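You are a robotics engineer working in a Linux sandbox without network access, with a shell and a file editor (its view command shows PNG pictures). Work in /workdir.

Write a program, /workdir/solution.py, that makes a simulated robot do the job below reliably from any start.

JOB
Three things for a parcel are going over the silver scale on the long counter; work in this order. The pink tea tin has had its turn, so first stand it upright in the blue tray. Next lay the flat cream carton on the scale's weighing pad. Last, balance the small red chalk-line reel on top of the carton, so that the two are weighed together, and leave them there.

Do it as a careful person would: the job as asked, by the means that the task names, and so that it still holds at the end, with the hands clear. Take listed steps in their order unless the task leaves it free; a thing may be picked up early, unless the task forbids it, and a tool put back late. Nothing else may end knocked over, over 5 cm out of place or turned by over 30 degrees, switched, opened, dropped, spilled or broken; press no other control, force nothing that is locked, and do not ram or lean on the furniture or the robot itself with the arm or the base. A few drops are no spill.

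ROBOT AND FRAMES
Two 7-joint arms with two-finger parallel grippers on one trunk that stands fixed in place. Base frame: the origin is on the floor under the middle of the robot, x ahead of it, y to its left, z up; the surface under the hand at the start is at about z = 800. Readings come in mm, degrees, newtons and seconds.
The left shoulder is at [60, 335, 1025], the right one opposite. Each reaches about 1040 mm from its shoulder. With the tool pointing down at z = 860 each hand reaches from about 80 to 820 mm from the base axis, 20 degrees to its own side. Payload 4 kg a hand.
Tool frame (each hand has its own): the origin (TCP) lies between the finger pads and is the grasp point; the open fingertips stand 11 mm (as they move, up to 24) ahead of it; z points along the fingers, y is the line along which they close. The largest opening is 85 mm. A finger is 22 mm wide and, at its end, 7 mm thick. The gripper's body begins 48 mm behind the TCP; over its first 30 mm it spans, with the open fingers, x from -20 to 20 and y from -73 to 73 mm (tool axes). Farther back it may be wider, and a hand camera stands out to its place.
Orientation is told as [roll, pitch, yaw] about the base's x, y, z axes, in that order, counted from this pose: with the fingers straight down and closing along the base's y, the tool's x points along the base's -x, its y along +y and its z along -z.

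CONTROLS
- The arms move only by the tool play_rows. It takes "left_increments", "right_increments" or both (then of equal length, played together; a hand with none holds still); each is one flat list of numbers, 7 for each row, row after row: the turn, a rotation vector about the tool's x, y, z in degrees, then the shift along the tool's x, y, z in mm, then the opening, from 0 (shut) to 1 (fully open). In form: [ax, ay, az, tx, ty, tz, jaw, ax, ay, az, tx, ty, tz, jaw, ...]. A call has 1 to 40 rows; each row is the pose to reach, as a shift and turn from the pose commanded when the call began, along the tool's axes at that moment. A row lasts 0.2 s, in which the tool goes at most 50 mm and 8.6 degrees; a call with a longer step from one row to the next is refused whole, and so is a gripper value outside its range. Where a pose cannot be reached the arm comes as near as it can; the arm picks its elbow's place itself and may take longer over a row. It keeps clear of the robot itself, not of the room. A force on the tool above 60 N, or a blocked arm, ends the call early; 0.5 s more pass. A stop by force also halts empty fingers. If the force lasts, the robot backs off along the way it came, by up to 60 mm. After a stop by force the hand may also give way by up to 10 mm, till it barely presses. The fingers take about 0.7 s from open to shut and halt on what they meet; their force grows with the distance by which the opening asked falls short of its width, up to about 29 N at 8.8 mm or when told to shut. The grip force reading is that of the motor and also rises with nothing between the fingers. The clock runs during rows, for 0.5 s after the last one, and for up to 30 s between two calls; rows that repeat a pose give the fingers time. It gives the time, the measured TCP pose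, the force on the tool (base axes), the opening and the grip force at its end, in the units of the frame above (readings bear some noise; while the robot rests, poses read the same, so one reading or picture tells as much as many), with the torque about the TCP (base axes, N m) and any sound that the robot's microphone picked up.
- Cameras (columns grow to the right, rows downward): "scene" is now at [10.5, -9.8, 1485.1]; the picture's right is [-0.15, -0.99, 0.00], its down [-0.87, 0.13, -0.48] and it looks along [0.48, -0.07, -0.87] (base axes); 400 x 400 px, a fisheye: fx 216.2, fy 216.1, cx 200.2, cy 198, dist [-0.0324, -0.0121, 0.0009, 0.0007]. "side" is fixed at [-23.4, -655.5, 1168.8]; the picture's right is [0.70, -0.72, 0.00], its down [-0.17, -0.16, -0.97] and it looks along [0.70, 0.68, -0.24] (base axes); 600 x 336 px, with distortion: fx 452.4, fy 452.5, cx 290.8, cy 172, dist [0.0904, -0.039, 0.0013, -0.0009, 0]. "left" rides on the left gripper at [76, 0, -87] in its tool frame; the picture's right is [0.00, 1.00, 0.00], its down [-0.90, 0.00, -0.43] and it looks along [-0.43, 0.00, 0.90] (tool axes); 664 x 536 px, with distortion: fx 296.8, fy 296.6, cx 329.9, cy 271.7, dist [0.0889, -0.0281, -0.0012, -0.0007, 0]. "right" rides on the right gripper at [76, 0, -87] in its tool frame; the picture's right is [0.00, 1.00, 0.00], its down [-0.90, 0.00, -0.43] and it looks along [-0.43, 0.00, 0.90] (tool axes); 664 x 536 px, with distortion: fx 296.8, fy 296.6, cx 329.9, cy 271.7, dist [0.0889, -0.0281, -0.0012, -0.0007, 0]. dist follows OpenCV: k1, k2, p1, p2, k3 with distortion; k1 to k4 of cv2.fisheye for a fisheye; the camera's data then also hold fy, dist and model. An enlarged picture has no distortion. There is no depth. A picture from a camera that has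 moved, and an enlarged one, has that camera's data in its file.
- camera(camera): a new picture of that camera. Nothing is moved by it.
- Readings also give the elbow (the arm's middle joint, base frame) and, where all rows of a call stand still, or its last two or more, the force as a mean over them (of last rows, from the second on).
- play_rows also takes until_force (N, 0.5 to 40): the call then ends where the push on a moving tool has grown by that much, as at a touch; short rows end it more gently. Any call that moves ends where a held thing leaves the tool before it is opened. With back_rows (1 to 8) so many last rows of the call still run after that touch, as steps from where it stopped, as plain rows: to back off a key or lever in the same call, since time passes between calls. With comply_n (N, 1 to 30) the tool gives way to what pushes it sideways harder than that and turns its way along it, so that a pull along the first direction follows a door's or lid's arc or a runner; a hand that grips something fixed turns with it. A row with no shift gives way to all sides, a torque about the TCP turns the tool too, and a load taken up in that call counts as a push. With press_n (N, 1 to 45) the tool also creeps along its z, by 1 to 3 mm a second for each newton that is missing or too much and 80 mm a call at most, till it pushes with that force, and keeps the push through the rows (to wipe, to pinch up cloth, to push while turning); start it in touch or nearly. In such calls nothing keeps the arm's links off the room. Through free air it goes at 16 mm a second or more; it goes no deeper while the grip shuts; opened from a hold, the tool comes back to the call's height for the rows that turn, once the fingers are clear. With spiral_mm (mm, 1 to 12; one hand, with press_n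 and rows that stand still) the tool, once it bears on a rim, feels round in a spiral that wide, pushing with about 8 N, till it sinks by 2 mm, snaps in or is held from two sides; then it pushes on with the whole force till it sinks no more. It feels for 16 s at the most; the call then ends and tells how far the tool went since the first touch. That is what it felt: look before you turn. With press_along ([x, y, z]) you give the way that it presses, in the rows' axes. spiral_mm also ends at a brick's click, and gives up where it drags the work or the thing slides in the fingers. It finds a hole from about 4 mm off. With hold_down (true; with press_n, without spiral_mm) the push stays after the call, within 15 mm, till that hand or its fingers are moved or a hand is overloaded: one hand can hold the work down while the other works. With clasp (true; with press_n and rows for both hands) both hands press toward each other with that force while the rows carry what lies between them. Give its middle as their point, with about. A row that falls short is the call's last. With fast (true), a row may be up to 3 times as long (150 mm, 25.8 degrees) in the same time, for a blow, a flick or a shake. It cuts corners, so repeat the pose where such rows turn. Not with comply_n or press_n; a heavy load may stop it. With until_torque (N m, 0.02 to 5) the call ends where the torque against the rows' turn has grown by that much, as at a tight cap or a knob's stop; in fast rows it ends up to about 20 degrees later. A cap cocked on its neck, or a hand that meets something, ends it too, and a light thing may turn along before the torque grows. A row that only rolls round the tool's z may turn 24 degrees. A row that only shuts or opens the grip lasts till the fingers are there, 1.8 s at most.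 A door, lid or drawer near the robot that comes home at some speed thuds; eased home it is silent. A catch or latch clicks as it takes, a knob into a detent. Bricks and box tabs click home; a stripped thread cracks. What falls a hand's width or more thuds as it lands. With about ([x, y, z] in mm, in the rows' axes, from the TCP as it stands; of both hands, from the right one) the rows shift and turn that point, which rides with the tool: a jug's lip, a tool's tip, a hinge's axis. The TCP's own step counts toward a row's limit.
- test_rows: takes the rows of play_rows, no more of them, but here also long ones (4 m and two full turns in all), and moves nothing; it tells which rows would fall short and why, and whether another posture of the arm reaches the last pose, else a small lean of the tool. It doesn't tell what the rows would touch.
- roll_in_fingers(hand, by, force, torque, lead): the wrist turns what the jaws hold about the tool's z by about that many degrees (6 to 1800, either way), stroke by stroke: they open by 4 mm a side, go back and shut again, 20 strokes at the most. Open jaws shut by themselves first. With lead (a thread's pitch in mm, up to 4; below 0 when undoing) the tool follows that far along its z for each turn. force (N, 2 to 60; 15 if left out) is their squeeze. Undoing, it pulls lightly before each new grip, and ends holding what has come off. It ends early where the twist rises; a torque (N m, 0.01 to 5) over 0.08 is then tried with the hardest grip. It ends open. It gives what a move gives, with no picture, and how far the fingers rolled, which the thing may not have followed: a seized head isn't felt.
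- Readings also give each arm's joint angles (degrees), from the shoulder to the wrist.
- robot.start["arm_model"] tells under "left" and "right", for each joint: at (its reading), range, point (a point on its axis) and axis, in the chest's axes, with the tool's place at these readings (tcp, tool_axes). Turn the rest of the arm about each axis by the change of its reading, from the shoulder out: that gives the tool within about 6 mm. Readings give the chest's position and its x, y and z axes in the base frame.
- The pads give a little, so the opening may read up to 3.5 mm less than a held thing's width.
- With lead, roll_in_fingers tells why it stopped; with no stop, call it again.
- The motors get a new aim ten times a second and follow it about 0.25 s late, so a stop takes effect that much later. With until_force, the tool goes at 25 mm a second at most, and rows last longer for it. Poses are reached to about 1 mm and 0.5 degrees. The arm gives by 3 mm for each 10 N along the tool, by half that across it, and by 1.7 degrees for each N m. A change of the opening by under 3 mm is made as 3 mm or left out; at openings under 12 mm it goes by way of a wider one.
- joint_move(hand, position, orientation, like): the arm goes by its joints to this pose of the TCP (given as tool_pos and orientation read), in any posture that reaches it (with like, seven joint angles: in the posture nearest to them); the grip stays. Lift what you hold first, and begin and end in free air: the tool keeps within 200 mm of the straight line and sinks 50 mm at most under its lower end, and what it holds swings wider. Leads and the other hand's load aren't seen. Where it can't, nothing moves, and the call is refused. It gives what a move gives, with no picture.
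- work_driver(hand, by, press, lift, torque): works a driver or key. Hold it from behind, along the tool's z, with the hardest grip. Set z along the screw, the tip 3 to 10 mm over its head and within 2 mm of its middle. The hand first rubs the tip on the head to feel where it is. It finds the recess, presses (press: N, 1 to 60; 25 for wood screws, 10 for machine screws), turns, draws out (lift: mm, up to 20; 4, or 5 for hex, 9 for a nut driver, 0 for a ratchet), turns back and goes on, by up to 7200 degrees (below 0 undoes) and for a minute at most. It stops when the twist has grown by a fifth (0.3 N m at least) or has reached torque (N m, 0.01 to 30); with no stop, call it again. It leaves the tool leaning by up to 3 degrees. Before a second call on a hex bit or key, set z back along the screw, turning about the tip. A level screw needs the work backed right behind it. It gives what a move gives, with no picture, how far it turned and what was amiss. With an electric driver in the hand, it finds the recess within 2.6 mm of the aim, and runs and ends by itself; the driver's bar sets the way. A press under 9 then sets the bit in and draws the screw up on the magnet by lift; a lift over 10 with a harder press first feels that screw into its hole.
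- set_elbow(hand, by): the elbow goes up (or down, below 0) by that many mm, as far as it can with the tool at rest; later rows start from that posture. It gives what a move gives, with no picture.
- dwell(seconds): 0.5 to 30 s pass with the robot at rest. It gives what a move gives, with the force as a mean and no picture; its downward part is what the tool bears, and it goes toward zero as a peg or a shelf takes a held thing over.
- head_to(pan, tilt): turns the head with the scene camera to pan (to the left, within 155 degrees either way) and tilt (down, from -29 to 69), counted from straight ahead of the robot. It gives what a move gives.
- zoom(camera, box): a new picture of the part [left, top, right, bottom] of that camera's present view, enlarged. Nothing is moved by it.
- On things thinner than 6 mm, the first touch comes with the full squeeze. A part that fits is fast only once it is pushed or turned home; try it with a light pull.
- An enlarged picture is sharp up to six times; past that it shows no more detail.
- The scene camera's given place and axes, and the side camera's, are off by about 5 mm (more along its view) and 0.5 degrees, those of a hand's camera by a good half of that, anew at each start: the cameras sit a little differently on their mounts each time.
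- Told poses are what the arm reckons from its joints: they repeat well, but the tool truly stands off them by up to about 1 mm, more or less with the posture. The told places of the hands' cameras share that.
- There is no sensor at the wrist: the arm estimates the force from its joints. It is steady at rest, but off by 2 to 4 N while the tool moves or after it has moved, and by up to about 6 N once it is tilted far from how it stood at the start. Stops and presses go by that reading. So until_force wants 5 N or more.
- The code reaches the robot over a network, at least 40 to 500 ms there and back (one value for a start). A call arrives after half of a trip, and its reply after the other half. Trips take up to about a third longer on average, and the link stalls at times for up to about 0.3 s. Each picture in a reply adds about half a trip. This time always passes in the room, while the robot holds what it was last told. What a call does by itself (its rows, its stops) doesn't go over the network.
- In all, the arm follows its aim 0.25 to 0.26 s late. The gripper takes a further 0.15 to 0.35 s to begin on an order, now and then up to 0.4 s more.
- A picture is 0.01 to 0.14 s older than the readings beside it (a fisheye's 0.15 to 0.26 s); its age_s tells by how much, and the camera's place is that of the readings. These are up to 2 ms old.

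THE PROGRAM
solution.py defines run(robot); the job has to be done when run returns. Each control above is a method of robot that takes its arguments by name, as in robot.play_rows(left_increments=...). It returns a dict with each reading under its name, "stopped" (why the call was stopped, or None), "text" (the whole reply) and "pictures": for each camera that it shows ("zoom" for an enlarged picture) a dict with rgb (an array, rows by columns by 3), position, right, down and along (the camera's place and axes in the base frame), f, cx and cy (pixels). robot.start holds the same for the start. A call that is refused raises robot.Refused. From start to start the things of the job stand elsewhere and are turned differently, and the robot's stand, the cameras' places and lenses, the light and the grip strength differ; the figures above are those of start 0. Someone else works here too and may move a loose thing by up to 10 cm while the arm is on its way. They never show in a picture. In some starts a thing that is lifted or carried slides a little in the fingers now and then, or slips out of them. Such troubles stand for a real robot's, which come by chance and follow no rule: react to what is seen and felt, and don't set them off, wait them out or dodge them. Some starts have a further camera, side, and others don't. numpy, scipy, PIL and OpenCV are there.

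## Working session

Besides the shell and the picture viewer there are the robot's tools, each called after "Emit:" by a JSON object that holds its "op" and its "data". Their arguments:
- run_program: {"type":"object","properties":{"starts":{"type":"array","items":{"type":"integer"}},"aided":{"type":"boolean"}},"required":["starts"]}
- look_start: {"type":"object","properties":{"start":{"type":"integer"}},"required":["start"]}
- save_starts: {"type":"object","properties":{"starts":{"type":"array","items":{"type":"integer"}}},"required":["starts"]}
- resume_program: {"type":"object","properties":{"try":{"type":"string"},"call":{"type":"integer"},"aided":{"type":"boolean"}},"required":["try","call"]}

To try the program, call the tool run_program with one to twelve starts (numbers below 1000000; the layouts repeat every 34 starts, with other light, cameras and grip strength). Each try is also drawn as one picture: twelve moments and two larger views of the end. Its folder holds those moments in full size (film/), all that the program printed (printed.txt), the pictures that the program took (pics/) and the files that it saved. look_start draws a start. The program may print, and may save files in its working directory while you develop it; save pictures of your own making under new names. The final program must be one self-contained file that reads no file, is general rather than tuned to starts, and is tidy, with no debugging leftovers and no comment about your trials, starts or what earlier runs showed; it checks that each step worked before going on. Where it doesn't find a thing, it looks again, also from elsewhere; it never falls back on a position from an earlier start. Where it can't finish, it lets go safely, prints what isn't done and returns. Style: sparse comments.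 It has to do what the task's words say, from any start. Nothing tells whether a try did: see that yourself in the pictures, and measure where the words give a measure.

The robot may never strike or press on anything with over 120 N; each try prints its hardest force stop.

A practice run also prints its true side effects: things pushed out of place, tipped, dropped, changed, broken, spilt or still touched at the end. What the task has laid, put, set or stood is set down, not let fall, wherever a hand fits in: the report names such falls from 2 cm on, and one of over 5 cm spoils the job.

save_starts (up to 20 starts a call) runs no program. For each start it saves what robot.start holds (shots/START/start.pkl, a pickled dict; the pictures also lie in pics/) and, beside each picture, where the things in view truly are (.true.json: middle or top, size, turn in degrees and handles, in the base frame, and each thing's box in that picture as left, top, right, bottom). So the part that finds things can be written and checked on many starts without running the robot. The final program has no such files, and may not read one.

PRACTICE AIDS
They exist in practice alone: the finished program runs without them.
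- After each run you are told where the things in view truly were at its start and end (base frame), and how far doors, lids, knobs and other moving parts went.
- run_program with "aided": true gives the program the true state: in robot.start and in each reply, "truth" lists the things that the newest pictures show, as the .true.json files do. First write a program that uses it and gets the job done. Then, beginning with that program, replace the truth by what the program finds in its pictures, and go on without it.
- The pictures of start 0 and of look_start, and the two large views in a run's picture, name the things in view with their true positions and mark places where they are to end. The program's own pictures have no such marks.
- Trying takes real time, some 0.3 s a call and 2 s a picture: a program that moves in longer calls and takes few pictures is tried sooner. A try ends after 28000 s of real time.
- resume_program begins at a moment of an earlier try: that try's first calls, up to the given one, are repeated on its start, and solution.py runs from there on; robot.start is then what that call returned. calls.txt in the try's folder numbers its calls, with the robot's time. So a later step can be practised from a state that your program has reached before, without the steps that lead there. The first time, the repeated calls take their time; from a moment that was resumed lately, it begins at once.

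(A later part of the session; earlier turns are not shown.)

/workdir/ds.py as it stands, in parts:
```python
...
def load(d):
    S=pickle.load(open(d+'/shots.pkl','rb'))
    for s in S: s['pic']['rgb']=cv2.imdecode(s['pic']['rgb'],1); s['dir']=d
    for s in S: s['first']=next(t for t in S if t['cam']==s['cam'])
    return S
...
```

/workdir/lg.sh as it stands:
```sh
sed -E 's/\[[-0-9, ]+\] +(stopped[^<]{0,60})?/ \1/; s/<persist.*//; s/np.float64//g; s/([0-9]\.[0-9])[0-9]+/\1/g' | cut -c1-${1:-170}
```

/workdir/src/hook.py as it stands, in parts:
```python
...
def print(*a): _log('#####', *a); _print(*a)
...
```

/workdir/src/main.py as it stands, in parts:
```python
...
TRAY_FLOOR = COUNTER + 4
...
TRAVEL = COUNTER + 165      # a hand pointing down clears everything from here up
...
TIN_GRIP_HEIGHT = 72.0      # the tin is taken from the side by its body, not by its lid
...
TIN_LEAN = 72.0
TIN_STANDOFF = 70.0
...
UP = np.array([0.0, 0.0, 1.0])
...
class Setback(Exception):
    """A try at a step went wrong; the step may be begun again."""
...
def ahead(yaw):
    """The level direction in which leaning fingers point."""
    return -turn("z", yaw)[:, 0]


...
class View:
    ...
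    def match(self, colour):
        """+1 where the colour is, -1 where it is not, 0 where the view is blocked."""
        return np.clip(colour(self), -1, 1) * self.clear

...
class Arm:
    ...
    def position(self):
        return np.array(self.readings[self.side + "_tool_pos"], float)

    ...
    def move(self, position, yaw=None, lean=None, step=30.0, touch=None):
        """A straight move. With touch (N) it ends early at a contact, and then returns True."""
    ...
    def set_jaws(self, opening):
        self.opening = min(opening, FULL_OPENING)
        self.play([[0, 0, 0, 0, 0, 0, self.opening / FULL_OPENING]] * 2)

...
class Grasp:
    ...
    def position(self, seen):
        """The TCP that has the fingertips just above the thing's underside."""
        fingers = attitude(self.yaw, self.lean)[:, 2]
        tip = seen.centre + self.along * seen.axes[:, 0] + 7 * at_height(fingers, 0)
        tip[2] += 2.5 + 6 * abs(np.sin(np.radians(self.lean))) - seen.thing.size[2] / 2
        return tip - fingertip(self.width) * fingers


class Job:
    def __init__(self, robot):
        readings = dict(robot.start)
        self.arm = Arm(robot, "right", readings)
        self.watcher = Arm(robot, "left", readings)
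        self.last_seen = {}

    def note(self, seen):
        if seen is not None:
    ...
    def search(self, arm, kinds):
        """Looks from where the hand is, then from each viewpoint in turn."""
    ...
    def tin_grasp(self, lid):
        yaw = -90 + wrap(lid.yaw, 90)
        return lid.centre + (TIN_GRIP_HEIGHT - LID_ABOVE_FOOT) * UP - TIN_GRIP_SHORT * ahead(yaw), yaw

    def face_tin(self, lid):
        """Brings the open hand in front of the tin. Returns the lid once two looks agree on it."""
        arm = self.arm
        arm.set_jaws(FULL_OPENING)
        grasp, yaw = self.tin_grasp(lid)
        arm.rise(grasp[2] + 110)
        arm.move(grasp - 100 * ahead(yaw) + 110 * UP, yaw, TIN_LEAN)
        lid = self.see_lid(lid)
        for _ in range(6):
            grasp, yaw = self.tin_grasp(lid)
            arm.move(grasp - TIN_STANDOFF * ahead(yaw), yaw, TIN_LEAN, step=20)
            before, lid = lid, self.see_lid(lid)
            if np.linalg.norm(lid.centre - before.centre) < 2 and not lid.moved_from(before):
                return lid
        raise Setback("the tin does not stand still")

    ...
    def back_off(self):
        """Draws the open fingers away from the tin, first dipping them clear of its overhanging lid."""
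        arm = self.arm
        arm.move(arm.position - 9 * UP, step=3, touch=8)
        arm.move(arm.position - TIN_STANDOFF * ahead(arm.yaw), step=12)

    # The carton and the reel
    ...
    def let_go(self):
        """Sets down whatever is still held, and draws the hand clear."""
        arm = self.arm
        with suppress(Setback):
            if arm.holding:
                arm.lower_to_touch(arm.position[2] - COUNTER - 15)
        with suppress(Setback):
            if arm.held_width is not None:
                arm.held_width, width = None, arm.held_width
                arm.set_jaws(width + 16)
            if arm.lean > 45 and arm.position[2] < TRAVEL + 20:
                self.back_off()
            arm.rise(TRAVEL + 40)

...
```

View /workdir/runs/010_start46/film.png

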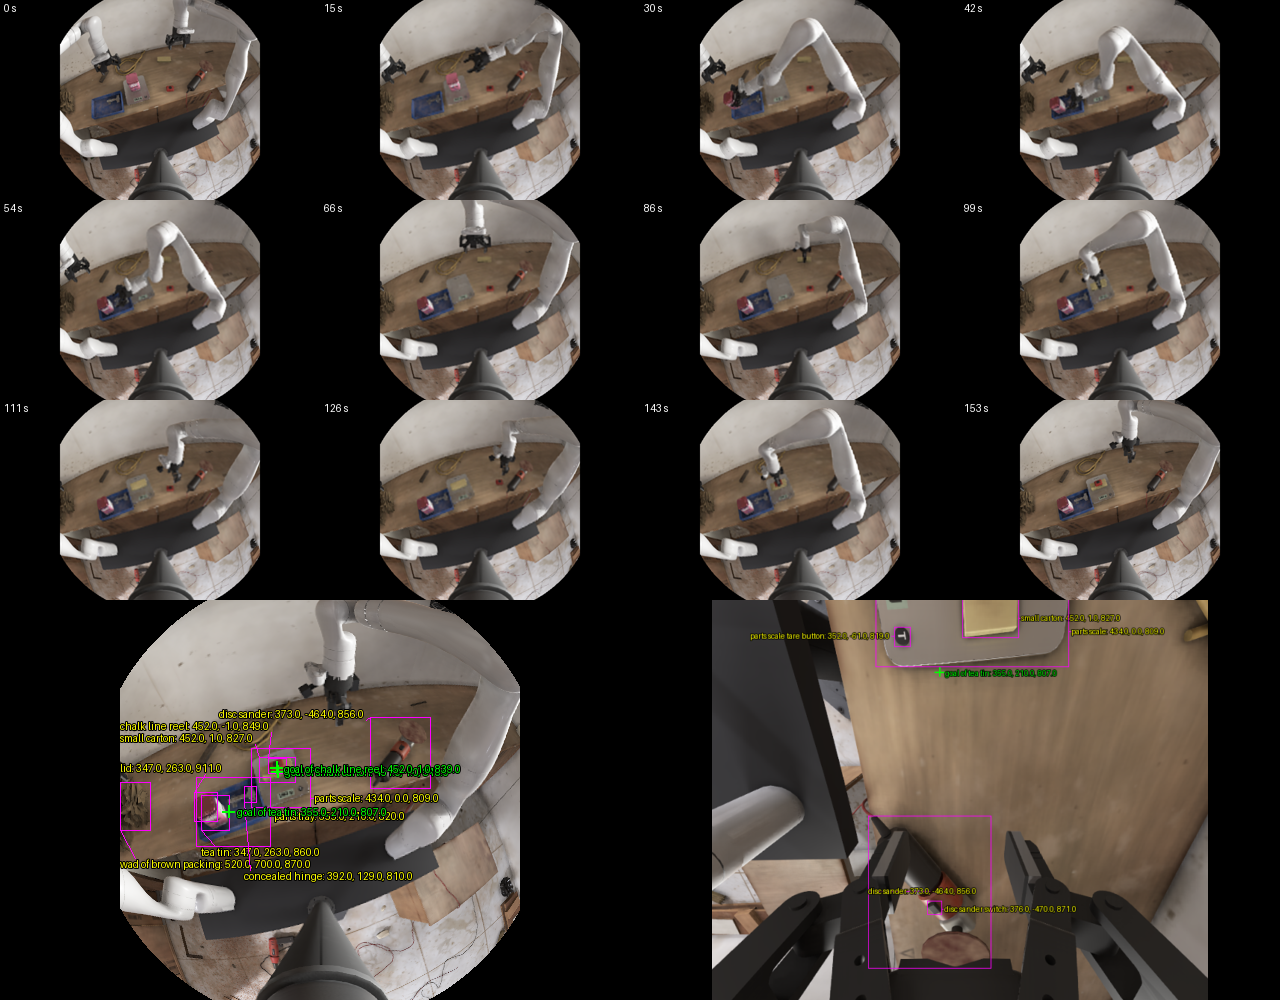

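```bash
cd /workdir && python3 - <<'EOF'
import glob,re
import numpy as np
for d in sorted(glob.glob('runs/00[6-9]_*')+glob.glob('runs/010_*')):
    L=open(d+'/log.txt').read().split('\n')
    rows=[l for l in L if re.match(r'[\d.]+ right',l) and ('back_off' in l or ('release' in l and 'tin' in l))]
    tray=[l for l in L if 'truth parts tray' in l or 'truth parts scale' in l]
    det=[l for l in L if 'detect tray' in l]
    o=[]
    for l in rows[:3]:
        m=re.match(r'[\d.]+ right \[([^\]]*)\] (-?\d+) (-?\d+).*F (\[[^\]]*\])',l); p=np.array(m.group(1).split(),float)
        o.append('%.0f/%s %s'%(p[2],m.group(3),m.group(4).replace(' ','')))
    if not rows: continue
    m0=re.match(r'[\d.]+ right \[([^\]]*)\]',rows[0]); p=np.array(m0.group(1).split(),float)
    t=re.search(r'\[([^\]]*)\] yaw (\S+)',det[-1]); tc=np.array(t.group(1).split(),float); ty=float(t.group(2))
    half=130 if abs(np.sin(np.radians(ty)))>0.7 else 80
    if p[2]>880 or tray: print(d[5:], 'd=%.0f'%(p[1]-(tc[1]-half)), *o, 'MOVED' if tray else '')
EOF
python3 - <<'EOF'
import pickle
s=pickle.load(open('/workdir/shots/0/start.pkl','rb')); print(s.keys()); print(s['arm_model']['right'])
EOF
```

```text
006_start12 d=-199 888/72 [0.6,-0.4,-0.3] 888/71 [1.0,-1.3,1.1] 889/71 [0.8,-1.3,0.6] 
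006_start5 d=75 894/86 [1.4,-2.3,-2.2] 895/86 [1.9,-2.1,-1.1] 
007_start13 d=73 886/69 [2.1,1.7,2.3] 876/69 [0.9,1.1,2.1] 877/69 [2.3,1.6,1.2] 
007_start15 d=88 881/72 [1.3,-2.2,0.2] 872/71 [1.4,-1.0,0.2] 872/71 [0.4,-2.2,-0.5] 
007_start16 d=46 890/85 [0.8,2.9,3.1] 880/85 [0.0,1.0,1.6] 882/85 [0.5,2.9,2.9] 
007_start21 d=87 881/72 [1.2,2.8,-1.1] 872/72 [2.0,1.7,-0.6] 872/72 [0.2,3.9,-3.3] 
008_start24 d=86 893/86 [0.6,3.0,0.3] 885/86 [0.3,3.0,2.3] 885/86 [1.3,3.4,0.7] 
008_start28 d=87 882/71 [3.7,0.1,-3.3] 874/71 [1.2,0.8,-1.8] 873/71 [1.5,-1.0,-3.3] 
008_start29 d=61 891/86 [-0.5,4.2,4.0] 882/86 [-1.5,4.1,4.3] 883/86 [-1.7,4.3,4.4] 
008_start33 d=91 894/86 [3.1,-1.3,-2.8] 887/86 [3.1,-3.9,4.5] 885/86 [1.3,-2.1,-0.8] 
009_start33 d=86 880/71 [0.3,-3.9,0.3] 871/71 [1.2,-4.2,-0.4] 872/71 [-0.7,-1.1,-1.3] 
010_start46 d=237 876/71 [-0.7,-0.3,6.1] 866/72 [-0.7,0.3,4.6] 867/72 [-1.5,0.2,4.9] MOVED
dict_keys(['stopped', 'text', 'clock', 'left_tool_pos', 'left_orientation', 'left_ft_force', 'left_ft_torque', 'left_gripper_width', 'left_grasp_force', 'left_joint angles', 'left_elbow', 'right_tool_pos', 'right_orientation', 'right_ft_force', 'right_ft_torque', 'right_gripper_width', 'right_grasp_force', 'right_joint angles', 'right_elbow', 'chest position', 'chest axes', 'head pan, tilt', 'pictures', 'arm_model'])
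{'at': [-1.57, 16.86, -37.16, 77.7, 10.1, 88.73, 145.34], 'range': [[-175.0, 175.0], [-126.0, 126.0], [-175.0, 175.0], [2.0, 145.0], [-175.0, 175.0], [-117.0, 117.0], [-175.0, 175.0]], 'point': [[60.0, -330.0, -128.4], [59.9, -335.4, 0.0], [120.7, -343.4, 201.3], [178.1, -339.9, 403.8], [346.1, -216.4, 400.3], [433.2, -156.1, 398.0], [433.1, -156.0, 230.5]], 'axis': [[0.0, 0.0, 1.0], [0.0275, 0.9996, 0.0], [-0.2899, 0.008, -0.957], [-0.5559, 0.8126, 0.1752], [-0.8229, -0.5677, 0.022], [-0.5679, 0.8231, -0.0001], [-0.0002, 0.0, 1.0]], 'slides': [False, False, False, False, False, False, False], 'tcp': [433.1, -156.0, 88.5], 'tool_axes': [[-1.0, 0.001, -0.0002], [0.001, 1.0, 0.0], [0.0002, 0.0, -1.0]]}
```

```bash
cd /workdir && python3 - <<'EOF'
s=open('src/main.py').read()
def rep(a,b):
    global s
    assert s.count(a)==1,(s.count(a),a)
    s=s.replace(a,b)
rep('''        """Draws the open fingers away from the tin, first dipping them clear of its overhanging lid."""
        arm = self.arm
        arm.move(arm.position - 9 * UP, step=3, touch=8)
        arm.move(arm.position - TIN_STANDOFF * ahead(arm.yaw), step=12)
''','''        """Draws the open hand away from the tin, its fingers below the lid and its wrist above the tray's rim."""
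        arm = self.arm
        dip = np.clip(arm.position[2] - TRAY_FLOOR - TIN_GRIP_HEIGHT, 0, 16)
        arm.move(arm.position - dip * UP, lean=TIN_LEAN, step=3, touch=12)
        arm.move(arm.position - TIN_STANDOFF * ahead(arm.yaw), lean=TIN_LEAN, step=12)
        self.around_tin = False
''')
rep('''        self.last_seen = {}
''','''        self.last_seen = {}
        self.around_tin = False
''')
rep('''        grasp, yaw = self.tin_grasp(lid)
        if arm.move(grasp, yaw, TIN_LEAN, step=5, touch=10):
''','''        grasp, yaw = self.tin_grasp(lid)
        self.around_tin = True
        if arm.move(grasp, yaw, TIN_LEAN, step=5, touch=10):
''')
rep('''            if arm.lean > 45 and arm.position[2] < TRAVEL + 20:
                self.back_off()
''','''            if self.around_tin:
                self.back_off()
''')
open('src/main.py','w').write(s)
EOF
cat > src/inject.py <<'EOF'

_put = Job.put_tin_in_tray
_N = [0]
def _put2(self, lid):
    r = _put(self, lid); _N[0] += 1
    if _N[0] == 1: raise Setback("INJECTED after the tin was set down")
    return r
Job.put_tin_in_tray = _put2
_held = Job.held_lid
_M = [0]
def _held2(self, expected):
    _M[0] += 1
    if _M[0] == 1:
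        self.arm.set_jaws(76.5); self.arm.set_jaws(76.5); self.arm.set_jaws(62)
    return _held(self, expected)
Job.held_lid = _held2
def _nop(self): pass
Job.lay_carton_on_pad = _nop; Job.balance_reel_on_carton = _nop
EOF
cat src/main.py src/hook.py src/inject.py > solution.py
python3 - <<'EOF'
import json,glob
for i in range(34):
    T={}
    for f in glob.glob(f'/workdir/shots/{i}/pics/*.true.json'):
        j=json.load(open(f)); j=j if isinstance(j,list) else j.get('things',j)
        for t in j: T[t['name']]=t
    t=T['parts tray']
    if abs(abs(t['yaw'])-90)<60: print(i,t['centre'],t['yaw'], T.get('concealed hinge',{}).get('centre'))
EOF
```

```text
2 [480.0, 237.0, 820.0] 82.0 [499.0, 151.0, 810.0]
4 [499.0, 308.0, 820.0] -89.0 [467.0, 390.0, 810.0]
12 [371.0, 274.0, 820.0] 87.0 [398.0, 190.0, 810.0]
13 [339.0, 342.0, 820.0] -75.0 [287.0, 414.0, 810.0]
14 [408.0, 288.0, 820.0] -49.0 [330.0, 331.0, 810.0]
19 [471.0, 260.0, 820.0] -141.0 [516.0, 336.0, 810.0]
26 [445.0, 358.0, 820.0] -95.0 [422.0, 443.0, 810.0]
```

Emit:
{"op": "run_program", "data": {"starts": [46,36,38,48,53,67], "aided": true}}

```text
start 46: the program ran to its end; ended at 246 s after 148 calls; force stops 0; side effects: tea tin tipped; tea tin was dropped, not set down; picture: runs/011_start46/film.png
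truly, at the start (base frame, mm): tea tin middle [448.0, 30.0, 874.0], turned -90.0 degrees; parts tray middle [371.0, 274.0, 820.0], turned 87.0 degrees; small carton middle [659.0, -272.0, 809.0], turned -106.0 degrees; parts scale pan top [448.0, 30.0, 818.0], turned -90.0 degrees; chalk line reel middle [354.0, -210.0, 813.0], turned -105.0 degrees; lid middle [448.0, 30.0, 925.0], turned -90.0 degrees; concealed hinge middle [398.0, 190.0, 810.0], turned 86.0 degrees; parts scale middle [430.0, 30.0, 809.0], turned -90.0 degrees; concealed hinge arm middle [402.0, 237.0, 811.0], turned to -0.0 degrees (shut 0.0, open 100.0); parts scale tare button middle [344.0, -25.0, 819.0], slid to -0.0 (shut 0.0, open 2.0); disc sander switch middle [376.0, -470.0, 871.0], slid to 0.0 (shut 0.0, open 12.0); disc sander middle [373.0, -464.0, 856.0], turned -58.0 degrees; rubbing stone middle [672.0, 285.0, 810.0], turned -35.0 degrees; water level tube middle [734.0, 27.0, 808.0]
truly, at the end (base frame, mm): tea tin middle [338.0, 214.0, 846.0], turned -21.0 degrees; parts tray middle [371.0, 274.0, 820.0], turned 87.0 degrees; small carton middle [659.0, -272.0, 809.0], turned -106.0 degrees; parts scale pan top [448.0, 30.0, 818.0], turned -90.0 degrees; chalk line reel middle [354.0, -210.0, 813.0], turned -105.0 degrees; lid middle [329.0, 164.0, 848.0], turned -21.0 degrees; parts scale middle [430.0, 30.0, 809.0], turned -90.0 degrees; concealed hinge middle [400.0, 181.0, 810.0], turned 80.0 degrees; concealed hinge arm middle [408.0, 227.0, 811.0], turned to 0.0 degrees (shut 0.0, open 100.0); parts scale tare button middle [344.0, -25.0, 819.0], slid to -0.0 (shut 0.0, open 2.0); rubbing stone middle [672.0, 285.0, 810.0], turned -35.0 degrees; water level tube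 middle [734.0, 27.0, 808.0]
truly, parts that move: concealed hinge arm turns from 0 (shut) to 100 (open) degrees: -0 at the start, -0 to -0 on the way, 0 at the end; parts scale tare button slides from 0 (shut) to 2 (open) mm: -0 at the start, -0 to -0 on the way, -0 at the end; disc sander switch slides from 0 (shut) to 12 (open) mm: 0 at the start, 0 to 0 on the way, 0 at the end
stand tin in tray: it slipped out of the fingers
stand tin in tray: the tea tin is nowhere to be seen
stand tin in tray: the tea tin is nowhere to be seen
stand tin in tray: the tea tin is nowhere to be seen
stand tin in tray: the tea tin is nowhere to be seen
stand tin in tray: the tea tin is nowhere to be seen
stand tin in tray: the tea tin is nowhere to be seen
stand tin in tray: the tea tin is nowhere to be seen
stand tin in tray: the tea tin is nowhere to be seen
stand tin in tray: the tea tin is nowhere to be seen
Stopped (the tea tin is nowhere to be seen). Not done: stand tin in tray,  nop,  nop

start 36: the program ran to its end; ended at 74 s after 57 calls; force stops 0; side effects: none; picture: runs/011_start36/film.png
truly, at the start (base frame, mm): tea tin middle [459.0, -50.0, 874.0], turned -90.0 degrees; parts tray middle [480.0, 237.0, 820.0], turned 82.0 degrees; small carton middle [543.0, -245.0, 809.0], turned 122.0 degrees; parts scale pan top [459.0, -50.0, 818.0], turned -90.0 degrees; chalk line reel middle [380.0, -246.0, 813.0], turned 135.0 degrees; lid middle [459.0, -50.0, 925.0], turned -90.0 degrees; concealed hinge middle [499.0, 151.0, 810.0], turned 81.0 degrees; concealed hinge arm middle [507.0, 197.0, 811.0], turned to -0.0 degrees (shut 0.0, open 100.0); parts scale middle [441.0, -50.0, 809.0], turned -90.0 degrees; parts scale tare button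 middle [355.0, -105.0, 819.0], slid to -0.0 (shut 0.0, open 2.0); rubbing stone middle [683.0, 205.0, 810.0], turned -35.0 degrees; disc sander switch middle [426.0, -520.0, 871.0], slid to 0.0 (shut 0.0, open 12.0); disc sander middle [423.0, -514.0, 856.0], turned -58.0 degrees; water level tube middle [784.0, -23.0, 808.0]
truly, at the end (base frame, mm): tea tin middle [474.0, 287.0, 860.0], turned -92.0 degrees; parts tray middle [480.0, 237.0, 820.0], turned 82.0 degrees; small carton middle [543.0, -245.0, 809.0], turned 122.0 degrees; parts scale pan top [459.0, -50.0, 818.0], turned -90.0 degrees; chalk line reel middle [380.0, -246.0, 813.0], turned 135.0 degrees; parts scale tare button middle [355.0, -105.0, 819.0], slid to -0.0 (shut 0.0, open 2.0); parts scale middle [441.0, -50.0, 809.0], turned -90.0 degrees; lid middle [474.0, 287.0, 911.0], turned -92.0 degrees; wad of brown packing middle [570.0, 650.0, 870.0], turned -90.0 degrees; disc sander switch middle [426.0, -520.0, 871.0], slid to 0.0 (shut 0.0, open 12.0); disc sander middle [423.0, -514.0, 856.0], turned -58.0 degrees; concealed hinge middle [499.0, 151.0, 810.0], turned 81.0 degrees
truly, parts that move: concealed hinge arm turns from 0 (shut) to 100 (open) degrees: -0 at the start, -0 to -0 on the way, -0 at the end; parts scale tare button slides from 0 (shut) to 2 (open) mm: -0 at the start, -0 to -0 on the way, -0 at the end; disc sander switch slides from 0 (shut) to 12 (open) mm: 0 at the start, 0 to 0 on the way, 0 at the end
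stand tin in tray: INJECTED after the tin was set down
Done: the tin stands in the tray, and the reel rests on the carton on the scale's pad.

start 38: the program ran to its end; ended at 77 s after 59 calls; force stops 0; side effects: none; picture: runs/011_start38/film.png
truly, at the start (base frame, mm): tea tin middle [448.0, 68.0, 874.0], turned -90.0 degrees; parts tray middle [499.0, 308.0, 820.0], turned -89.0 degrees; small carton middle [597.0, -351.0, 809.0], turned -111.0 degrees; parts scale pan top [448.0, 68.0, 818.0], turned -90.0 degrees; chalk line reel middle [384.0, -148.0, 813.0], turned 57.0 degrees; lid middle [448.0, 68.0, 925.0], turned -90.0 degrees; parts scale tare button middle [344.0, 13.0, 819.0], slid to -0.0 (shut 0.0, open 2.0); parts scale middle [430.0, 68.0, 809.0], turned -90.0 degrees; disc sander switch middle [376.0, -470.0, 871.0], slid to 0.0 (shut 0.0, open 12.0); disc sander middle [373.0, -464.0, 856.0], turned -58.0 degrees; concealed hinge arm middle [466.0, 343.0, 811.0], turned to -0.0 degrees (shut 0.0, open 100.0); water level tube middle [734.0, 27.0, 808.0]
truly, at the end (base frame, mm): tea tin middle [522.0, 258.0, 860.0], turned -90.0 degrees; parts tray middle [499.0, 308.0, 820.0], turned -89.0 degrees; small carton middle [597.0, -351.0, 809.0], turned -111.0 degrees; parts scale pan top [448.0, 68.0, 818.0], turned -90.0 degrees; chalk line reel middle [384.0, -148.0, 813.0], turned 57.0 degrees; parts scale tare button middle [344.0, 13.0, 819.0], slid to -0.0 (shut 0.0, open 2.0); disc sander switch middle [376.0, -470.0, 871.0], slid to 0.0 (shut 0.0, open 12.0); concealed hinge middle [467.0, 390.0, 810.0], turned -91.0 degrees; lid middle [522.0, 258.0, 911.0], turned -90.0 degrees; disc sander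 middle [373.0, -464.0, 856.0], turned -58.0 degrees; wad of brown packing middle [520.0, 700.0, 870.0], turned -90.0 degrees; concealed hinge arm middle [466.0, 343.0, 811.0], turned to -0.0 degrees (shut 0.0, open 100.0); parts scale middle [430.0, 68.0, 809.0], turned -90.0 degrees
truly, parts that move: parts scale tare button slides from 0 (shut) to 2 (open) mm: -0 at the start, -0 to -0 on the way, -0 at the end; disc sander switch slides from 0 (shut) to 12 (open) mm: 0 at the start, 0 to 0 on the way, 0 at the end; concealed hinge arm turns from 0 (shut) to 100 (open) degrees: -0 at the start, -0 to -0 on the way, -0 at the end
stand tin in tray: INJECTED after the tin was set down
Done: the tin stands in the tray, and the reel rests on the carton on the scale's pad.

start 48: the program ran to its end; ended at 255 s after 144 calls; force stops 0; side effects: tea tin tipped; picture: runs/011_start48/film.png
truly, at the start (base frame, mm): tea tin middle [420.0, 0.0, 874.0], turned -90.0 degrees; parts tray middle [408.0, 288.0, 820.0], turned -49.0 degrees; small carton middle [622.0, -248.0, 809.0], turned 136.0 degrees; chalk line reel middle [352.0, -257.0, 813.0], turned 8.0 degrees; lid middle [420.0, 0.0, 925.0], turned -90.0 degrees; concealed hinge arm middle [360.0, 294.0, 811.0], turned to -0.0 degrees (shut 0.0, open 100.0); parts scale middle [402.0, 0.0, 809.0], turned -90.0 degrees; concealed hinge middle [330.0, 331.0, 810.0], turned -51.0 degrees; parts scale tare button middle [316.0, -55.0, 819.0], slid to -0.0 (shut 0.0, open 2.0); rubbing stone middle [644.0, 255.0, 810.0], turned -35.0 degrees; disc sander switch middle [376.0, -470.0, 871.0], slid to 0.0 (shut 0.0, open 12.0); disc sander middle [373.0, -464.0, 856.0], turned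 -58.0 degrees; yellow bowl middle [660.0, -150.0, 1516.0], turned -90.0 degrees
truly, at the end (base frame, mm): tea tin middle [428.0, -173.0, 839.0], turned -86.0 degrees; parts tray middle [408.0, 288.0, 820.0], turned -49.0 degrees; small carton middle [622.0, -248.0, 809.0], turned 136.0 degrees; parts scale pan top [420.0, 0.0, 818.0], turned -90.0 degrees; chalk line reel middle [352.0, -257.0, 813.0], turned 8.0 degrees; parts scale middle [402.0, 0.0, 809.0], turned -90.0 degrees; parts scale tare button middle [316.0, -55.0, 819.0], slid to -0.0 (shut 0.0, open 2.0); concealed hinge arm middle [360.0, 294.0, 811.0], turned to -0.0 degrees (shut 0.0, open 100.0); rubbing stone middle [644.0, 255.0, 810.0], turned -35.0 degrees; concealed hinge middle [330.0, 331.0, 810.0], turned -51.0 degrees; water level tube middle [734.0, 27.0, 808.0]; lid middle [429.0, -223.0, 841.0], turned -86.0 degrees
truly, parts that move: concealed hinge arm turns from 0 (shut) to 100 (open) degrees: -0 at the start, -0 to -0 on the way, -0 at the end; parts scale tare button slides from 0 (shut) to 2 (open) mm: -0 at the start, -0 to -0 on the way, -0 at the end; disc sander switch slides from 0 (shut) to 12 (open) mm: 0 at the start, 0 to 0 on the way, 0 at the end
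stand tin in tray: the tin is not seen in the hand
stand tin in tray: the tea tin is nowhere to be seen
stand tin in tray: the tea tin is nowhere to be seen
stand tin in tray: the tea tin is nowhere to be seen
stand tin in tray: the tea tin is nowhere to be seen
stand tin in tray: the tea tin is nowhere to be seen
stand tin in tray: the tea tin is nowhere to be seen
stand tin in tray: the tea tin is nowhere to be seen
stand tin in tray: the tea tin is nowhere to be seen
stand tin in tray: the tea tin is nowhere to be seen
Stopped (the tea tin is nowhere to be seen). Not done: stand tin in tray,  nop,  nop

start 53: the program ran to its end; ended at 59 s after 47 calls; force stops 0; side effects: tea tin was dropped, not set down; tea tin was let fall 6 cm into its place; picture: runs/011_start53/film.png
truly, at the start (base frame, mm): tea tin middle [498.0, -11.0, 874.0], turned -90.0 degrees; parts tray middle [471.0, 260.0, 820.0], turned -141.0 degrees; small carton middle [447.0, -209.0, 809.0], turned 89.0 degrees; parts scale pan top [498.0, -11.0, 818.0], turned -90.0 degrees; chalk line reel middle [373.0, -216.0, 813.0], turned -80.0 degrees; lid middle [498.0, -11.0, 925.0], turned -90.0 degrees; concealed hinge arm middle [478.0, 308.0, 811.0], turned to -0.0 degrees (shut 0.0, open 100.0); parts scale tare button middle [394.0, -66.0, 819.0], slid to -0.0 (shut 0.0, open 2.0); parts scale middle [480.0, -11.0, 809.0], turned -90.0 degrees; concealed hinge middle [515.0, 337.0, 810.0], turned -142.0 degrees; disc sander switch middle [426.0, -520.0, 871.0], slid to 0.0 (shut 0.0, open 12.0); disc sander middle [423.0, -514.0, 856.0], turned -58.0 degrees; rubbing stone middle [722.0, 243.0, 810.0], turned -35.0 degrees; water level tube middle [784.0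, -23.0, 808.0]
truly, at the end (base frame, mm): tea tin middle [449.0, 228.0, 860.0], turned -97.0 degrees; parts tray middle [471.0, 259.0, 820.0], turned -140.0 degrees; small carton middle [447.0, -209.0, 809.0], turned 89.0 degrees; parts scale pan top [498.0, -11.0, 818.0], turned -90.0 degrees; chalk line reel middle [373.0, -216.0, 813.0], turned -80.0 degrees; parts scale tare button middle [394.0, -66.0, 819.0], slid to -0.0 (shut 0.0, open 2.0); parts scale middle [480.0, -11.0, 809.0], turned -90.0 degrees; lid middle [449.0, 228.0, 911.0], turned -97.0 degrees; wad of brown packing middle [570.0, 650.0, 870.0], turned -90.0 degrees; disc sander switch middle [426.0, -520.0, 871.0], slid to 0.0 (shut 0.0, open 12.0); concealed hinge middle [516.0, 336.0, 810.0], turned -142.0 degrees; concealed hinge arm middle [478.0, 307.0, 811.0], turned to -0.0 degrees (shut 0.0, open 100.0); disc sander middle [423.0, -514.0, 856.0], turned -58.0 degrees
truly, parts that move: concealed hinge arm turns from 0 (shut) to 100 (open) degrees: -0 at the start, -0 to -0 on the way, -0 at the end; parts scale tare button slides from 0 (shut) to 2 (open) mm: -0 at the start, -0 to -0 on the way, -0 at the end; disc sander switch slides from 0 (shut) to 12 (open) mm: 0 at the start, 0 to 0 on the way, 0 at the end
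stand tin in tray: it slipped out of the fingers
Done: the tin stands in the tray, and the reel rests on the carton on the scale's pad.

start 67: the program ran to its end; ended at 67 s after 58 calls; force stops 0; side effects: none; picture: runs/011_start67/film.png
truly, at the start (base frame, mm): tea tin middle [498.0, 149.0, 874.0], turned -90.0 degrees; parts tray middle [480.0, 369.0, 820.0], turned 0.0 degrees; small carton middle [575.0, -139.0, 809.0], turned 32.0 degrees; parts scale pan top [498.0, 149.0, 818.0], turned -90.0 degrees; chalk line reel middle [459.0, -158.0, 813.0], turned -105.0 degrees; lid middle [498.0, 149.0, 925.0], turned -90.0 degrees; concealed hinge arm middle [444.0, 337.0, 811.0], turned to -0.0 degrees (shut 0.0, open 100.0); concealed hinge middle [397.0, 338.0, 810.0], turned -2.0 degrees; parts scale middle [480.0, 149.0, 809.0], turned -90.0 degrees; parts scale tare button middle [394.0, 94.0, 819.0], slid to -0.0 (shut 0.0, open 2.0); rubbing stone middle [722.0, 404.0, 810.0], turned -35.0 degrees; disc sander middle [423.0, -464.0, 856.0], turned -58.0 degrees; water level tube middle [784.0, 27.0, 808.0]; wad of brown packing middle [570.0, 700.0, 870.0], turned -90.0 degrees
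truly, at the end (base frame, mm): tea tin middle [538.0, 370.0, 860.0], turned -88.0 degrees; parts tray middle [480.0, 369.0, 820.0], turned 0.0 degrees; small carton middle [575.0, -139.0, 809.0], turned 32.0 degrees; parts scale pan top [498.0, 149.0, 818.0], turned -90.0 degrees; chalk line reel middle [459.0, -158.0, 813.0], turned -105.0 degrees; lid middle [538.0, 370.0, 911.0], turned -88.0 degrees; disc sander switch middle [426.0, -470.0, 871.0], slid to 0.0 (shut 0.0, open 12.0); disc sander middle [423.0, -464.0, 856.0], turned -58.0 degrees; concealed hinge middle [397.0, 338.0, 810.0], turned -2.0 degrees; concealed hinge arm middle [444.0, 337.0, 811.0], turned to -0.0 degrees (shut 0.0, open 100.0); wad of brown packing middle [570.0, 700.0, 870.0], turned -90.0 degrees; parts scale tare button middle [394.0, 94.0, 819.0], slid to -0.0 (shut 0.0, open 2.0); parts scale middle [480.0, 149.0, 809.0], turned -90.0 degrees
truly, parts that move: concealed hinge arm turns from 0 (shut) to 100 (open) degrees: -0 at the start, -0 to -0 on the way, -0 at the end; parts scale tare button slides from 0 (shut) to 2 (open) mm: -0 at the start, -0 to -0 on the way, -0 at the end; disc sander switch slides from 0 (shut) to 12 (open) mm: 0 at the start, 0 to 0 on the way, 0 at the end
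stand tin in tray: INJECTED after the tin was set down
Done: the tin stands in the tray, and the reel rests on the carton on the scale's pad.
```

```bash
cd /workdir && for s in 46 48 53 36 38 67; do echo "== $s"; awk '/grip<take_tin/{f=1} f{print; n++} /#####|back_off.*back_off/{if(f) exit}' runs/011_start$s/log.txt | grep -v "left \|detect tray\|look " | head -16 | sh lg.sh 135; done
```

```text
== 46
23.6 right [448.   20.8 888.5] -90 72 w 73.6 27.8 F [-1.0, -0.8, 4.8]  set_jaws<grip<take_tin<stand_tin_in_tray
25.0 right [448.6  20.7 951.3] -90 72 w 73.6 27.9 F [-0.5, 0.3, 2.5]  move<carry_tin<put_tin_in_tray
26.4 right [448.9  20.6 950. ] -90 72 w 83.6 21.1 F [-1.1, 0.6, 4.5]  set_jaws<carry_tin<put_tin_in_tray
27.5 right [448.9  20.5 950.1] -90 72 w 83.6 21.0 F [-1.0, 0.7, 4.5]  set_jaws<carry_tin<put_tin_in_tray
28.5 right [448.9  20.6 950.5] -90 72 w 83.6 27.6 F [-1.0, 0.6, 3.7]  set_jaws<carry_tin<put_tin_in_tray
      truth tea tin [456.0, 30.0, 908.0] -96.0 12
     in_hand tea tin [452.7  36.7 954.3] yaw -0.7 tilt 1.9 sup 0.7 vis 0.7 fill 0.9
     free_spot (array([365.9, 328.6, 804.        ]), np.float32(20.0))
33.7 right [361.  312.3 983.3] -90 70 w 83.6 27.3 F [-0.5, 0.1, 3.0]  move<carry_tin<put_tin_in_tray
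##### stand tin in tray: it slipped out of the fingers
== 48
24.1 right [420.1 -10.  887.2] -90 72 w 73.6 29.8 F [-0.6, -1.6, 0.0]  set_jaws<grip<take_tin<stand_tin_in_tray
25.7 right [420.6 -10.5 952.1] -90 71 w 73.6 29.6 F [0.8, 0.4, -1.9]  move<carry_tin<put_tin_in_tray
27.2 right [420.8 -10.6 950.6] -90 71 w 81.7 17.5 F [1.6, -0.9, -0.1]  set_jaws<carry_tin<put_tin_in_tray
28.3 right [420.8 -10.6 950.7] -90 71 w 81.7 17.2 F [1.6, -0.8, -0.1]  set_jaws<carry_tin<put_tin_in_tray
29.4 right [420.9 -10.4 951.6] -90 71 w 81.7 29.3 F [1.4, -1.1, -0.3]  set_jaws<carry_tin<put_tin_in_tray
      truth tea tin [417.0, -20.0, 887.0] -89.0 26
     in_hand None
##### stand tin in tray: the tin is not seen in the hand
== 53
21.9 right [498.8 -19.8 886.8] -91 72 w 73.4 29.7 F [0.6, -0.6, -0.7]  set_jaws<grip<take_tin<stand_tin_in_tray
23.3 right [498.9 -20.7 951.5] -91 72 w 73.4 30.1 F [-1.4, 1.1, -2.9]  move<carry_tin<put_tin_in_tray
24.7 right [498.9 -20.9 950.3] -91 72 w 82.8 17.0 F [1.6, -1.3, -0.6]  set_jaws<carry_tin<put_tin_in_tray
25.8 right [498.9 -20.9 950.4] -91 72 w 82.8 16.0 F [1.7, -1.4, -0.6]  set_jaws<carry_tin<put_tin_in_tray
27.0 right [499.  -20.6 951. ] -91 72 w 82.8 28.2 F [1.0, -1.2, -0.4]  set_jaws<carry_tin<put_tin_in_tray
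      truth tea tin [494.0, -8.0, 901.0] -84.0 10
     in_hand tea tin [496.5   1.5 947.6] yaw -90.5 tilt 8.1 sup 0.9 vis 0.7 fill 0.9
     free_spot (array([438.4, 221.0 , 804.        ]), np.float32(19.9))
31.7 right [440.9 198.5 987.7] -91 80 w 82.8 28.6 F [0.9, 1.3, -1.5]  move<carry_tin<put_tin_in_tray
##### stand tin in tray: it slipped out of the fingers
== 36
25.4 right [458.9 -61.4 887.9] -90 72 w 73.7 26.7 F [-0.8, -4.6, -6.4]  set_jaws<grip<take_tin<stand_tin_in_tray
26.8 right [458.8 -61.8 951.6] -90 72 w 73.7 27.1 F [-0.2, -2.1, -10.3]  move<carry_tin<put_tin_in_tray
28.2 right [459.  -61.8 951. ] -90 72 w 75.9 0.1 F [-1.3, -2.7, -9.7]  set_jaws<carry_tin<put_tin_in_tray
29.2 right [459.  -61.7 951.1] -90 72 w 75.9 0.0 F [-1.3, -2.8, -9.5]  set_jaws<carry_tin<put_tin_in_tray
31.0 right [459.1 -61.5 951.4] -90 72 w 73.7 26.4 F [-2.5, -2.6, -7.7]  set_jaws<carry_tin<put_tin_in_tray
      truth tea tin [459.0, -58.0, 918.0] -92.0 18
     in_hand tea tin [459.5 -41.6 964.2] yaw 0.0 tilt 18.5 sup 1.0 vis 0.7 fill 0.9
     free_spot (array([475.0, 287.2 , 804.        ]), np.float32(20.0))
36.5 right [475.  278.7 972.1] -90 86 w 73.7 25.9 F [-0.3, -5.5, -8.7]  move<carry_tin<put_tin_in_tray
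      truth tea tin [475.0, 291.0, 941.0] -91.0 4
     in_hand tea tin [475.4 294.5 989.8] yaw 0.2 tilt 4.2 sup 0.9 vis 0.7 fill 0.9
     fit tray [476.8 238.6 820. ] yaw 82.2 tilt 0.0 sup 0.6 vis 1.0 fill 0.4
38.0 right [474.9 279.4 930.5] -90 86 w 73.7 26.3 F [-0.7, -3.0, -9.0]  move<carry_tin<put_tin_in_tray
      truth tea tin [475.0, 292.0, 899.0] -91.0 4
     in_hand tea tin [475.3 295.4 947.8] yaw 0.2 tilt 3.8 sup 0.9 vis 0.7 fill 0.9
38.9 right [474.3 278.2 918.6] -90 86 w 73.7 26.4 F [-1.0, -2.8, -9.0]  move<carry_tin<put_tin_in_tray
== 38
24.5 right [447.6  57.1 889.1] -90 72 w 73.4 43.8 F [3.0, -2.3, -1.9]  set_jaws<grip<take_tin<stand_tin_in_tray
26.0 right [448.2  57.  952.4] -90 71 w 73.4 43.8 F [2.0, -1.1, -4.2]  move<carry_tin<put_tin_in_tray
27.5 right [448.3  57.  951.7] -90 72 w 77.0 0.1 F [1.7, -1.4, -4.5]  set_jaws<carry_tin<put_tin_in_tray
28.6 right [448.2  57.1 951.8] -90 72 w 77.0 0.1 F [1.6, -1.6, -4.6]  set_jaws<carry_tin<put_tin_in_tray
30.6 right [448.   57.2 951.8] -90 71 w 73.4 42.5 F [1.9, -1.9, -2.6]  set_jaws<carry_tin<put_tin_in_tray
      truth tea tin [449.0, 63.0, 918.0] -92.0 19
     in_hand tea tin [447.9  80.  964.2] yaw 0.3 tilt 18.9 sup 1.0 vis 0.7 fill 0.9
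     free_spot (array([516.2 , 260.0, 804.        ]), np.float32(20.0))
35.4 right [515.7 249.8 972.1] -90 86 w 73.4 42.9 F [2.3, -2.0, -5.4]  move<carry_tin<put_tin_in_tray
      truth tea tin [517.0, 264.0, 941.0] -92.0 4
     in_hand tea tin [515.7 268.3 990. ] yaw -90.2 tilt 4.3 sup 1.0 vis 0.7 fill 0.9
     fit tray [497.9 305.4 820. ] yaw 91.2 tilt 0.0 sup 0.8 vis 1.0 fill 0.7
37.3 right [517.2 248.8 930.1] -90 86 w 73.4 41.8 F [2.4, -2.3, -5.5]  move<carry_tin<put_tin_in_tray
      truth tea tin [518.0, 263.0, 899.0] -91.0 4
     in_hand tea tin [516.8 267.5 947.7] yaw -89.6 tilt 3.9 sup 0.9 vis 0.7 fill 0.9
38.5 right [515.7 249.1 918.1] -90 86 w 73.4 42.6 F [4.0, -1.9, -5.4]  move<carry_tin<put_tin_in_tray
== 67
21.0 right [497.4 138.6 888. ] -90 72 w 73.6 41.8 F [-0.5, 1.1, 2.4]  set_jaws<grip<take_tin<stand_tin_in_tray
22.4 right [497.7 138.  952.2] -90 70 w 73.6 42.3 F [2.1, 2.8, -0.8]  move<carry_tin<put_tin_in_tray
23.8 right [498.1 137.9 951.7] -90 71 w 77.2 0.1 F [1.3, 1.5, 0.0]  set_jaws<carry_tin<put_tin_in_tray
24.8 right [498.  138.  951.8] -90 71 w 77.2 0.0 F [1.2, 1.4, 0.1]  set_jaws<carry_tin<put_tin_in_tray
26.1 right [498.2 138.2 951.9] -90 71 w 73.6 40.9 F [1.4, 1.8, 2.8]  set_jaws<carry_tin<put_tin_in_tray
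      truth tea tin [498.0, 137.0, 920.0] -90.0 19
     in_hand tea tin [498.  154.2 965.7] yaw -0.1 tilt 19.5 sup 1.0 vis 0.7 fill 0.9
     free_spot (array([533.7, 368.8 , 804.        ]), np.float32(20.0))
30.6 right [534.5 364.3 972. ] -90 86 w 73.6 41.5 F [3.4, 1.9, 0.6]  move<carry_tin<put_tin_in_tray
      truth tea tin [534.0, 372.0, 941.0] -90.0 4
     in_hand tea tin [533.9 375.8 989.9] yaw -0.2 tilt 3.5 sup 0.9 vis 0.7 fill 0.9
     fit tray [477.9 369.1 820. ] yaw -0.7 tilt 0.0 sup 0.7 vis 1.0 fill 0.6
32.0 right [535.5 364.1 930.8] -90 86 w 73.6 41.3 F [0.6, 1.7, 2.0]  move<carry_tin<put_tin_in_tray
      truth tea tin [535.0, 372.0, 899.0] -90.0 4
     in_hand tea tin [534.8 375.4 948.4] yaw -89.8 tilt 3.7 sup 0.9 vis 0.7 fill 0.9
33.0 right [534.3 364.5 917.9] -90 86 w 73.6 40.7 F [4.5, 3.6, -1.0]  move<carry_tin<put_tin_in_tray
```

```bash
cd /workdir && for s in 006_start5 007_start16 008_start24 008_start29 008_start33; do echo "== $s"; awk '/grip<take_tin/{f=1} f{print; n++} /lower_to_touch/{if(f) exit}' runs/$s/log.txt | grep -v "left \|detect tray\|look \|fit tray\|free_spot" | head -11 | sh lg.sh 105; done
```

```text
== 006_start5
22.3 right [497.5 124.4 889.2] -90 72 w 73.6 27.1 F [2.4, -3.6, 0.3]  set_jaws<grip<take_tin<stand_tin_in
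23.7 right [496.5 124.2 953.1] -90 71 w 73.6 15.5 F [2.1, -1.0, -3.9]  move<carry_tin<stand_tin_in_tray
      truth tea tin [497.0, 126.0, 922.0] -90.0 14
     in_hand tea tin [496.4 137.8 970.2] yaw 0.3 tilt 14.0 sup 1.0 vis 0.7 fill 0.9
28.5 right [535.4 347.8 966.3] -90 85 w 73.6 27.0 F [3.1, -3.0, -4.1]  move<carry_tin<stand_tin_in_tray
      truth tea tin [535.0, 356.0, 935.0] -90.0 5
     in_hand tea tin [534.5 360.4 983.8] yaw 0.5 tilt 5.0 sup 1.0 vis 0.7 fill 0.9
30.1 right [536.1 351.4 931. ] -90 86 w 73.6 26.9 F [1.5, -2.3, -3.8]  move<carry_tin<stand_tin_in_tray
      truth tea tin [536.0, 360.0, 900.0] -90.0 4
     in_hand tea tin [535.7 363.6 949.1] yaw -0.1 tilt 3.8 sup 1.0 vis 0.7 fill 0.9
31.2 right [537.  351.4 918.3] -90 86 w 73.6 26.0 F [1.8, -1.9, -3.2]  move<carry_tin<stand_tin_in_tray
== 007_start16
22.1 right [498.4  24.4 888.2] -91 72 w 73.7 30.2 F [0.7, 0.0, 1.8]  set_jaws<grip<take_tin<stand_tin_in_
23.4 right [498.2  23.  952.1] -91 72 w 73.7 6.2 F [1.8, 1.3, 1.0]  move<carry_tin<stand_tin_in_tray
      truth tea tin [498.0, 32.0, 920.0] -91.0 14
     in_hand tea tin [498.2  44.3 967.5] yaw -1.0 tilt 13.4 sup 1.0 vis 0.7 fill 0.9
28.2 right [396.6 272.4 965.3] -91 85 w 73.7 29.9 F [2.9, 1.4, -1.3]  move<carry_tin<stand_tin_in_tray
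      truth tea tin [397.0, 288.0, 936.0] -91.0 1
     in_hand tea tin [396.  289.3 985.2] yaw -1.1 tilt 0.6 sup 1.0 vis 0.7 fill 0.9
29.8 right [397.4 272.  925.7] -91 86 w 73.7 30.0 F [1.0, 2.2, 1.0]  move<carry_tin<stand_tin_in_tray
      truth tea tin [398.0, 288.0, 897.0] -91.0 0
     in_hand tea tin [397.  288.9 945.7] yaw -1.0 tilt 0.4 sup 1.0 vis 0.7 fill 0.9
30.8 right [398.2 271.8 912.9] -91 85 w 73.7 29.9 F [0.9, 2.9, -0.4]  move<carry_tin<stand_tin_in_tray
== 008_start24
28.6 right [548.4  49.2 887.5] -90 72 w 73.6 31.6 F [0.5, 3.3, 0.9]  set_jaws<grip<take_tin<stand_tin_in_
30.4 right [548.1  47.9 954. ] -90 69 w 73.6 31.6 F [0.1, 2.2, -1.7]  move<carry_tin<stand_tin_in_tray
      truth tea tin [548.0, 58.0, 940.0] -91.0 4
     in_hand tea tin [548.1  61.  987.6] yaw -0.3 tilt 1.2 sup 0.9 vis 0.8 fill 0.9
37.0 right [577.8 284.1 952.7] -90 70 w 73.6 31.8 F [-0.5, 3.2, -1.8]  move<carry_tin<stand_tin_in_tray
      truth tea tin [578.0, 285.0, 920.0] -90.0 19
     in_hand tea tin [577.3 301.4 967. ] yaw 0.1 tilt 18.6 sup 0.9 vis 0.7 fill 0.9
40.3 right [580.8 287.8 928.9] -91 86 w 73.6 31.6 F [0.4, 3.7, -1.9]  move<carry_tin<stand_tin_in_tray
      truth tea tin [580.0, 299.0, 899.0] -91.0 2
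     in_hand tea tin [580.4 302.3 947. ] yaw -0.4 tilt 1.2 sup 1.0 vis 0.7 fill 0.9
42.2 right [579.5 284.7 915.8] -90 86 w 73.6 32.0 F [0.4, 3.9, -0.7]  move<carry_tin<stand_tin_in_tray
== 008_start29
21.8 right [497.6  69.6 886.8] -90 72 w 73.6 30.6 F [-1.3, 2.7, 1.8]  set_jaws<grip<take_tin<stand_tin_in
23.2 right [496.5  68.7 950.8] -90 71 w 73.6 15.2 F [-1.0, 3.9, -2.2]  move<carry_tin<stand_tin_in_tray
      truth tea tin [497.0, 80.0, 916.0] -89.0 16
     in_hand tea tin [496.2  94.8 963.1] yaw -90.5 tilt 16.5 sup 1.0 vis 0.7 fill 0.9
27.4 right [538.7 279.9 969.7] -90 86 w 73.6 30.5 F [0.1, 5.0, 2.6]  move<carry_tin<stand_tin_in_tray
      truth tea tin [539.0, 300.0, 939.0] -89.0 1
     in_hand tea tin [538.  301.5 988.1] yaw -90.5 tilt 1.3 sup 1.0 vis 0.7 fill 0.9
28.9 right [538.2 279.9 928.3] -91 86 w 73.6 30.9 F [0.3, 3.1, 1.4]  move<carry_tin<stand_tin_in_tray
      truth tea tin [538.0, 300.0, 898.0] -89.0 1
     in_hand tea tin [537.5 301.7 946.8] yaw -90.6 tilt 1.3 sup 1.0 vis 0.7 fill 0.9
29.9 right [539.2 279.6 915.4] -90 86 w 73.6 30.8 F [0.0, 4.6, 1.8]  move<carry_tin<stand_tin_in_tray
== 008_start33
24.6 right [497.5 138.5 889.2] -90 72 w 73.7 38.3 F [-0.6, -2.7, 0.0]  set_jaws<grip<take_tin<stand_tin_i
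26.1 right [498.3 137.3 953.2] -90 70 w 73.7 37.8 F [1.9, -1.2, -2.7]  move<carry_tin<stand_tin_in_tray
      truth tea tin [499.0, 138.0, 920.0] -90.0 20
     in_hand tea tin [498.4 156.3 966.2] yaw -0.1 tilt 19.6 sup 1.0 vis 0.7 fill 0.9
31.5 right [533.7 379.3 971.3] -90 86 w 73.7 37.9 F [0.3, -2.8, -3.3]  move<carry_tin<stand_tin_in_tray
      truth tea tin [535.0, 388.0, 940.0] -90.0 4
     in_hand tea tin [534.2 393.6 989.3] yaw -0.1 tilt 3.8 sup 0.9 vis 0.7 fill 0.9
33.5 right [535.1 377.7 930.4] -90 86 w 73.7 37.8 F [0.4, -1.6, -2.6]  move<carry_tin<stand_tin_in_tray
      truth tea tin [536.0, 387.0, 899.0] -90.0 4
     in_hand tea tin [535.2 391.9 948.5] yaw 0.0 tilt 3.6 sup 0.9 vis 0.7 fill 0.9
34.7 right [534.7 378.3 918.6] -90 86 w 73.7 38.0 F [0.4, -2.7, -4.4]  move<carry_tin<stand_tin_in_tray
```

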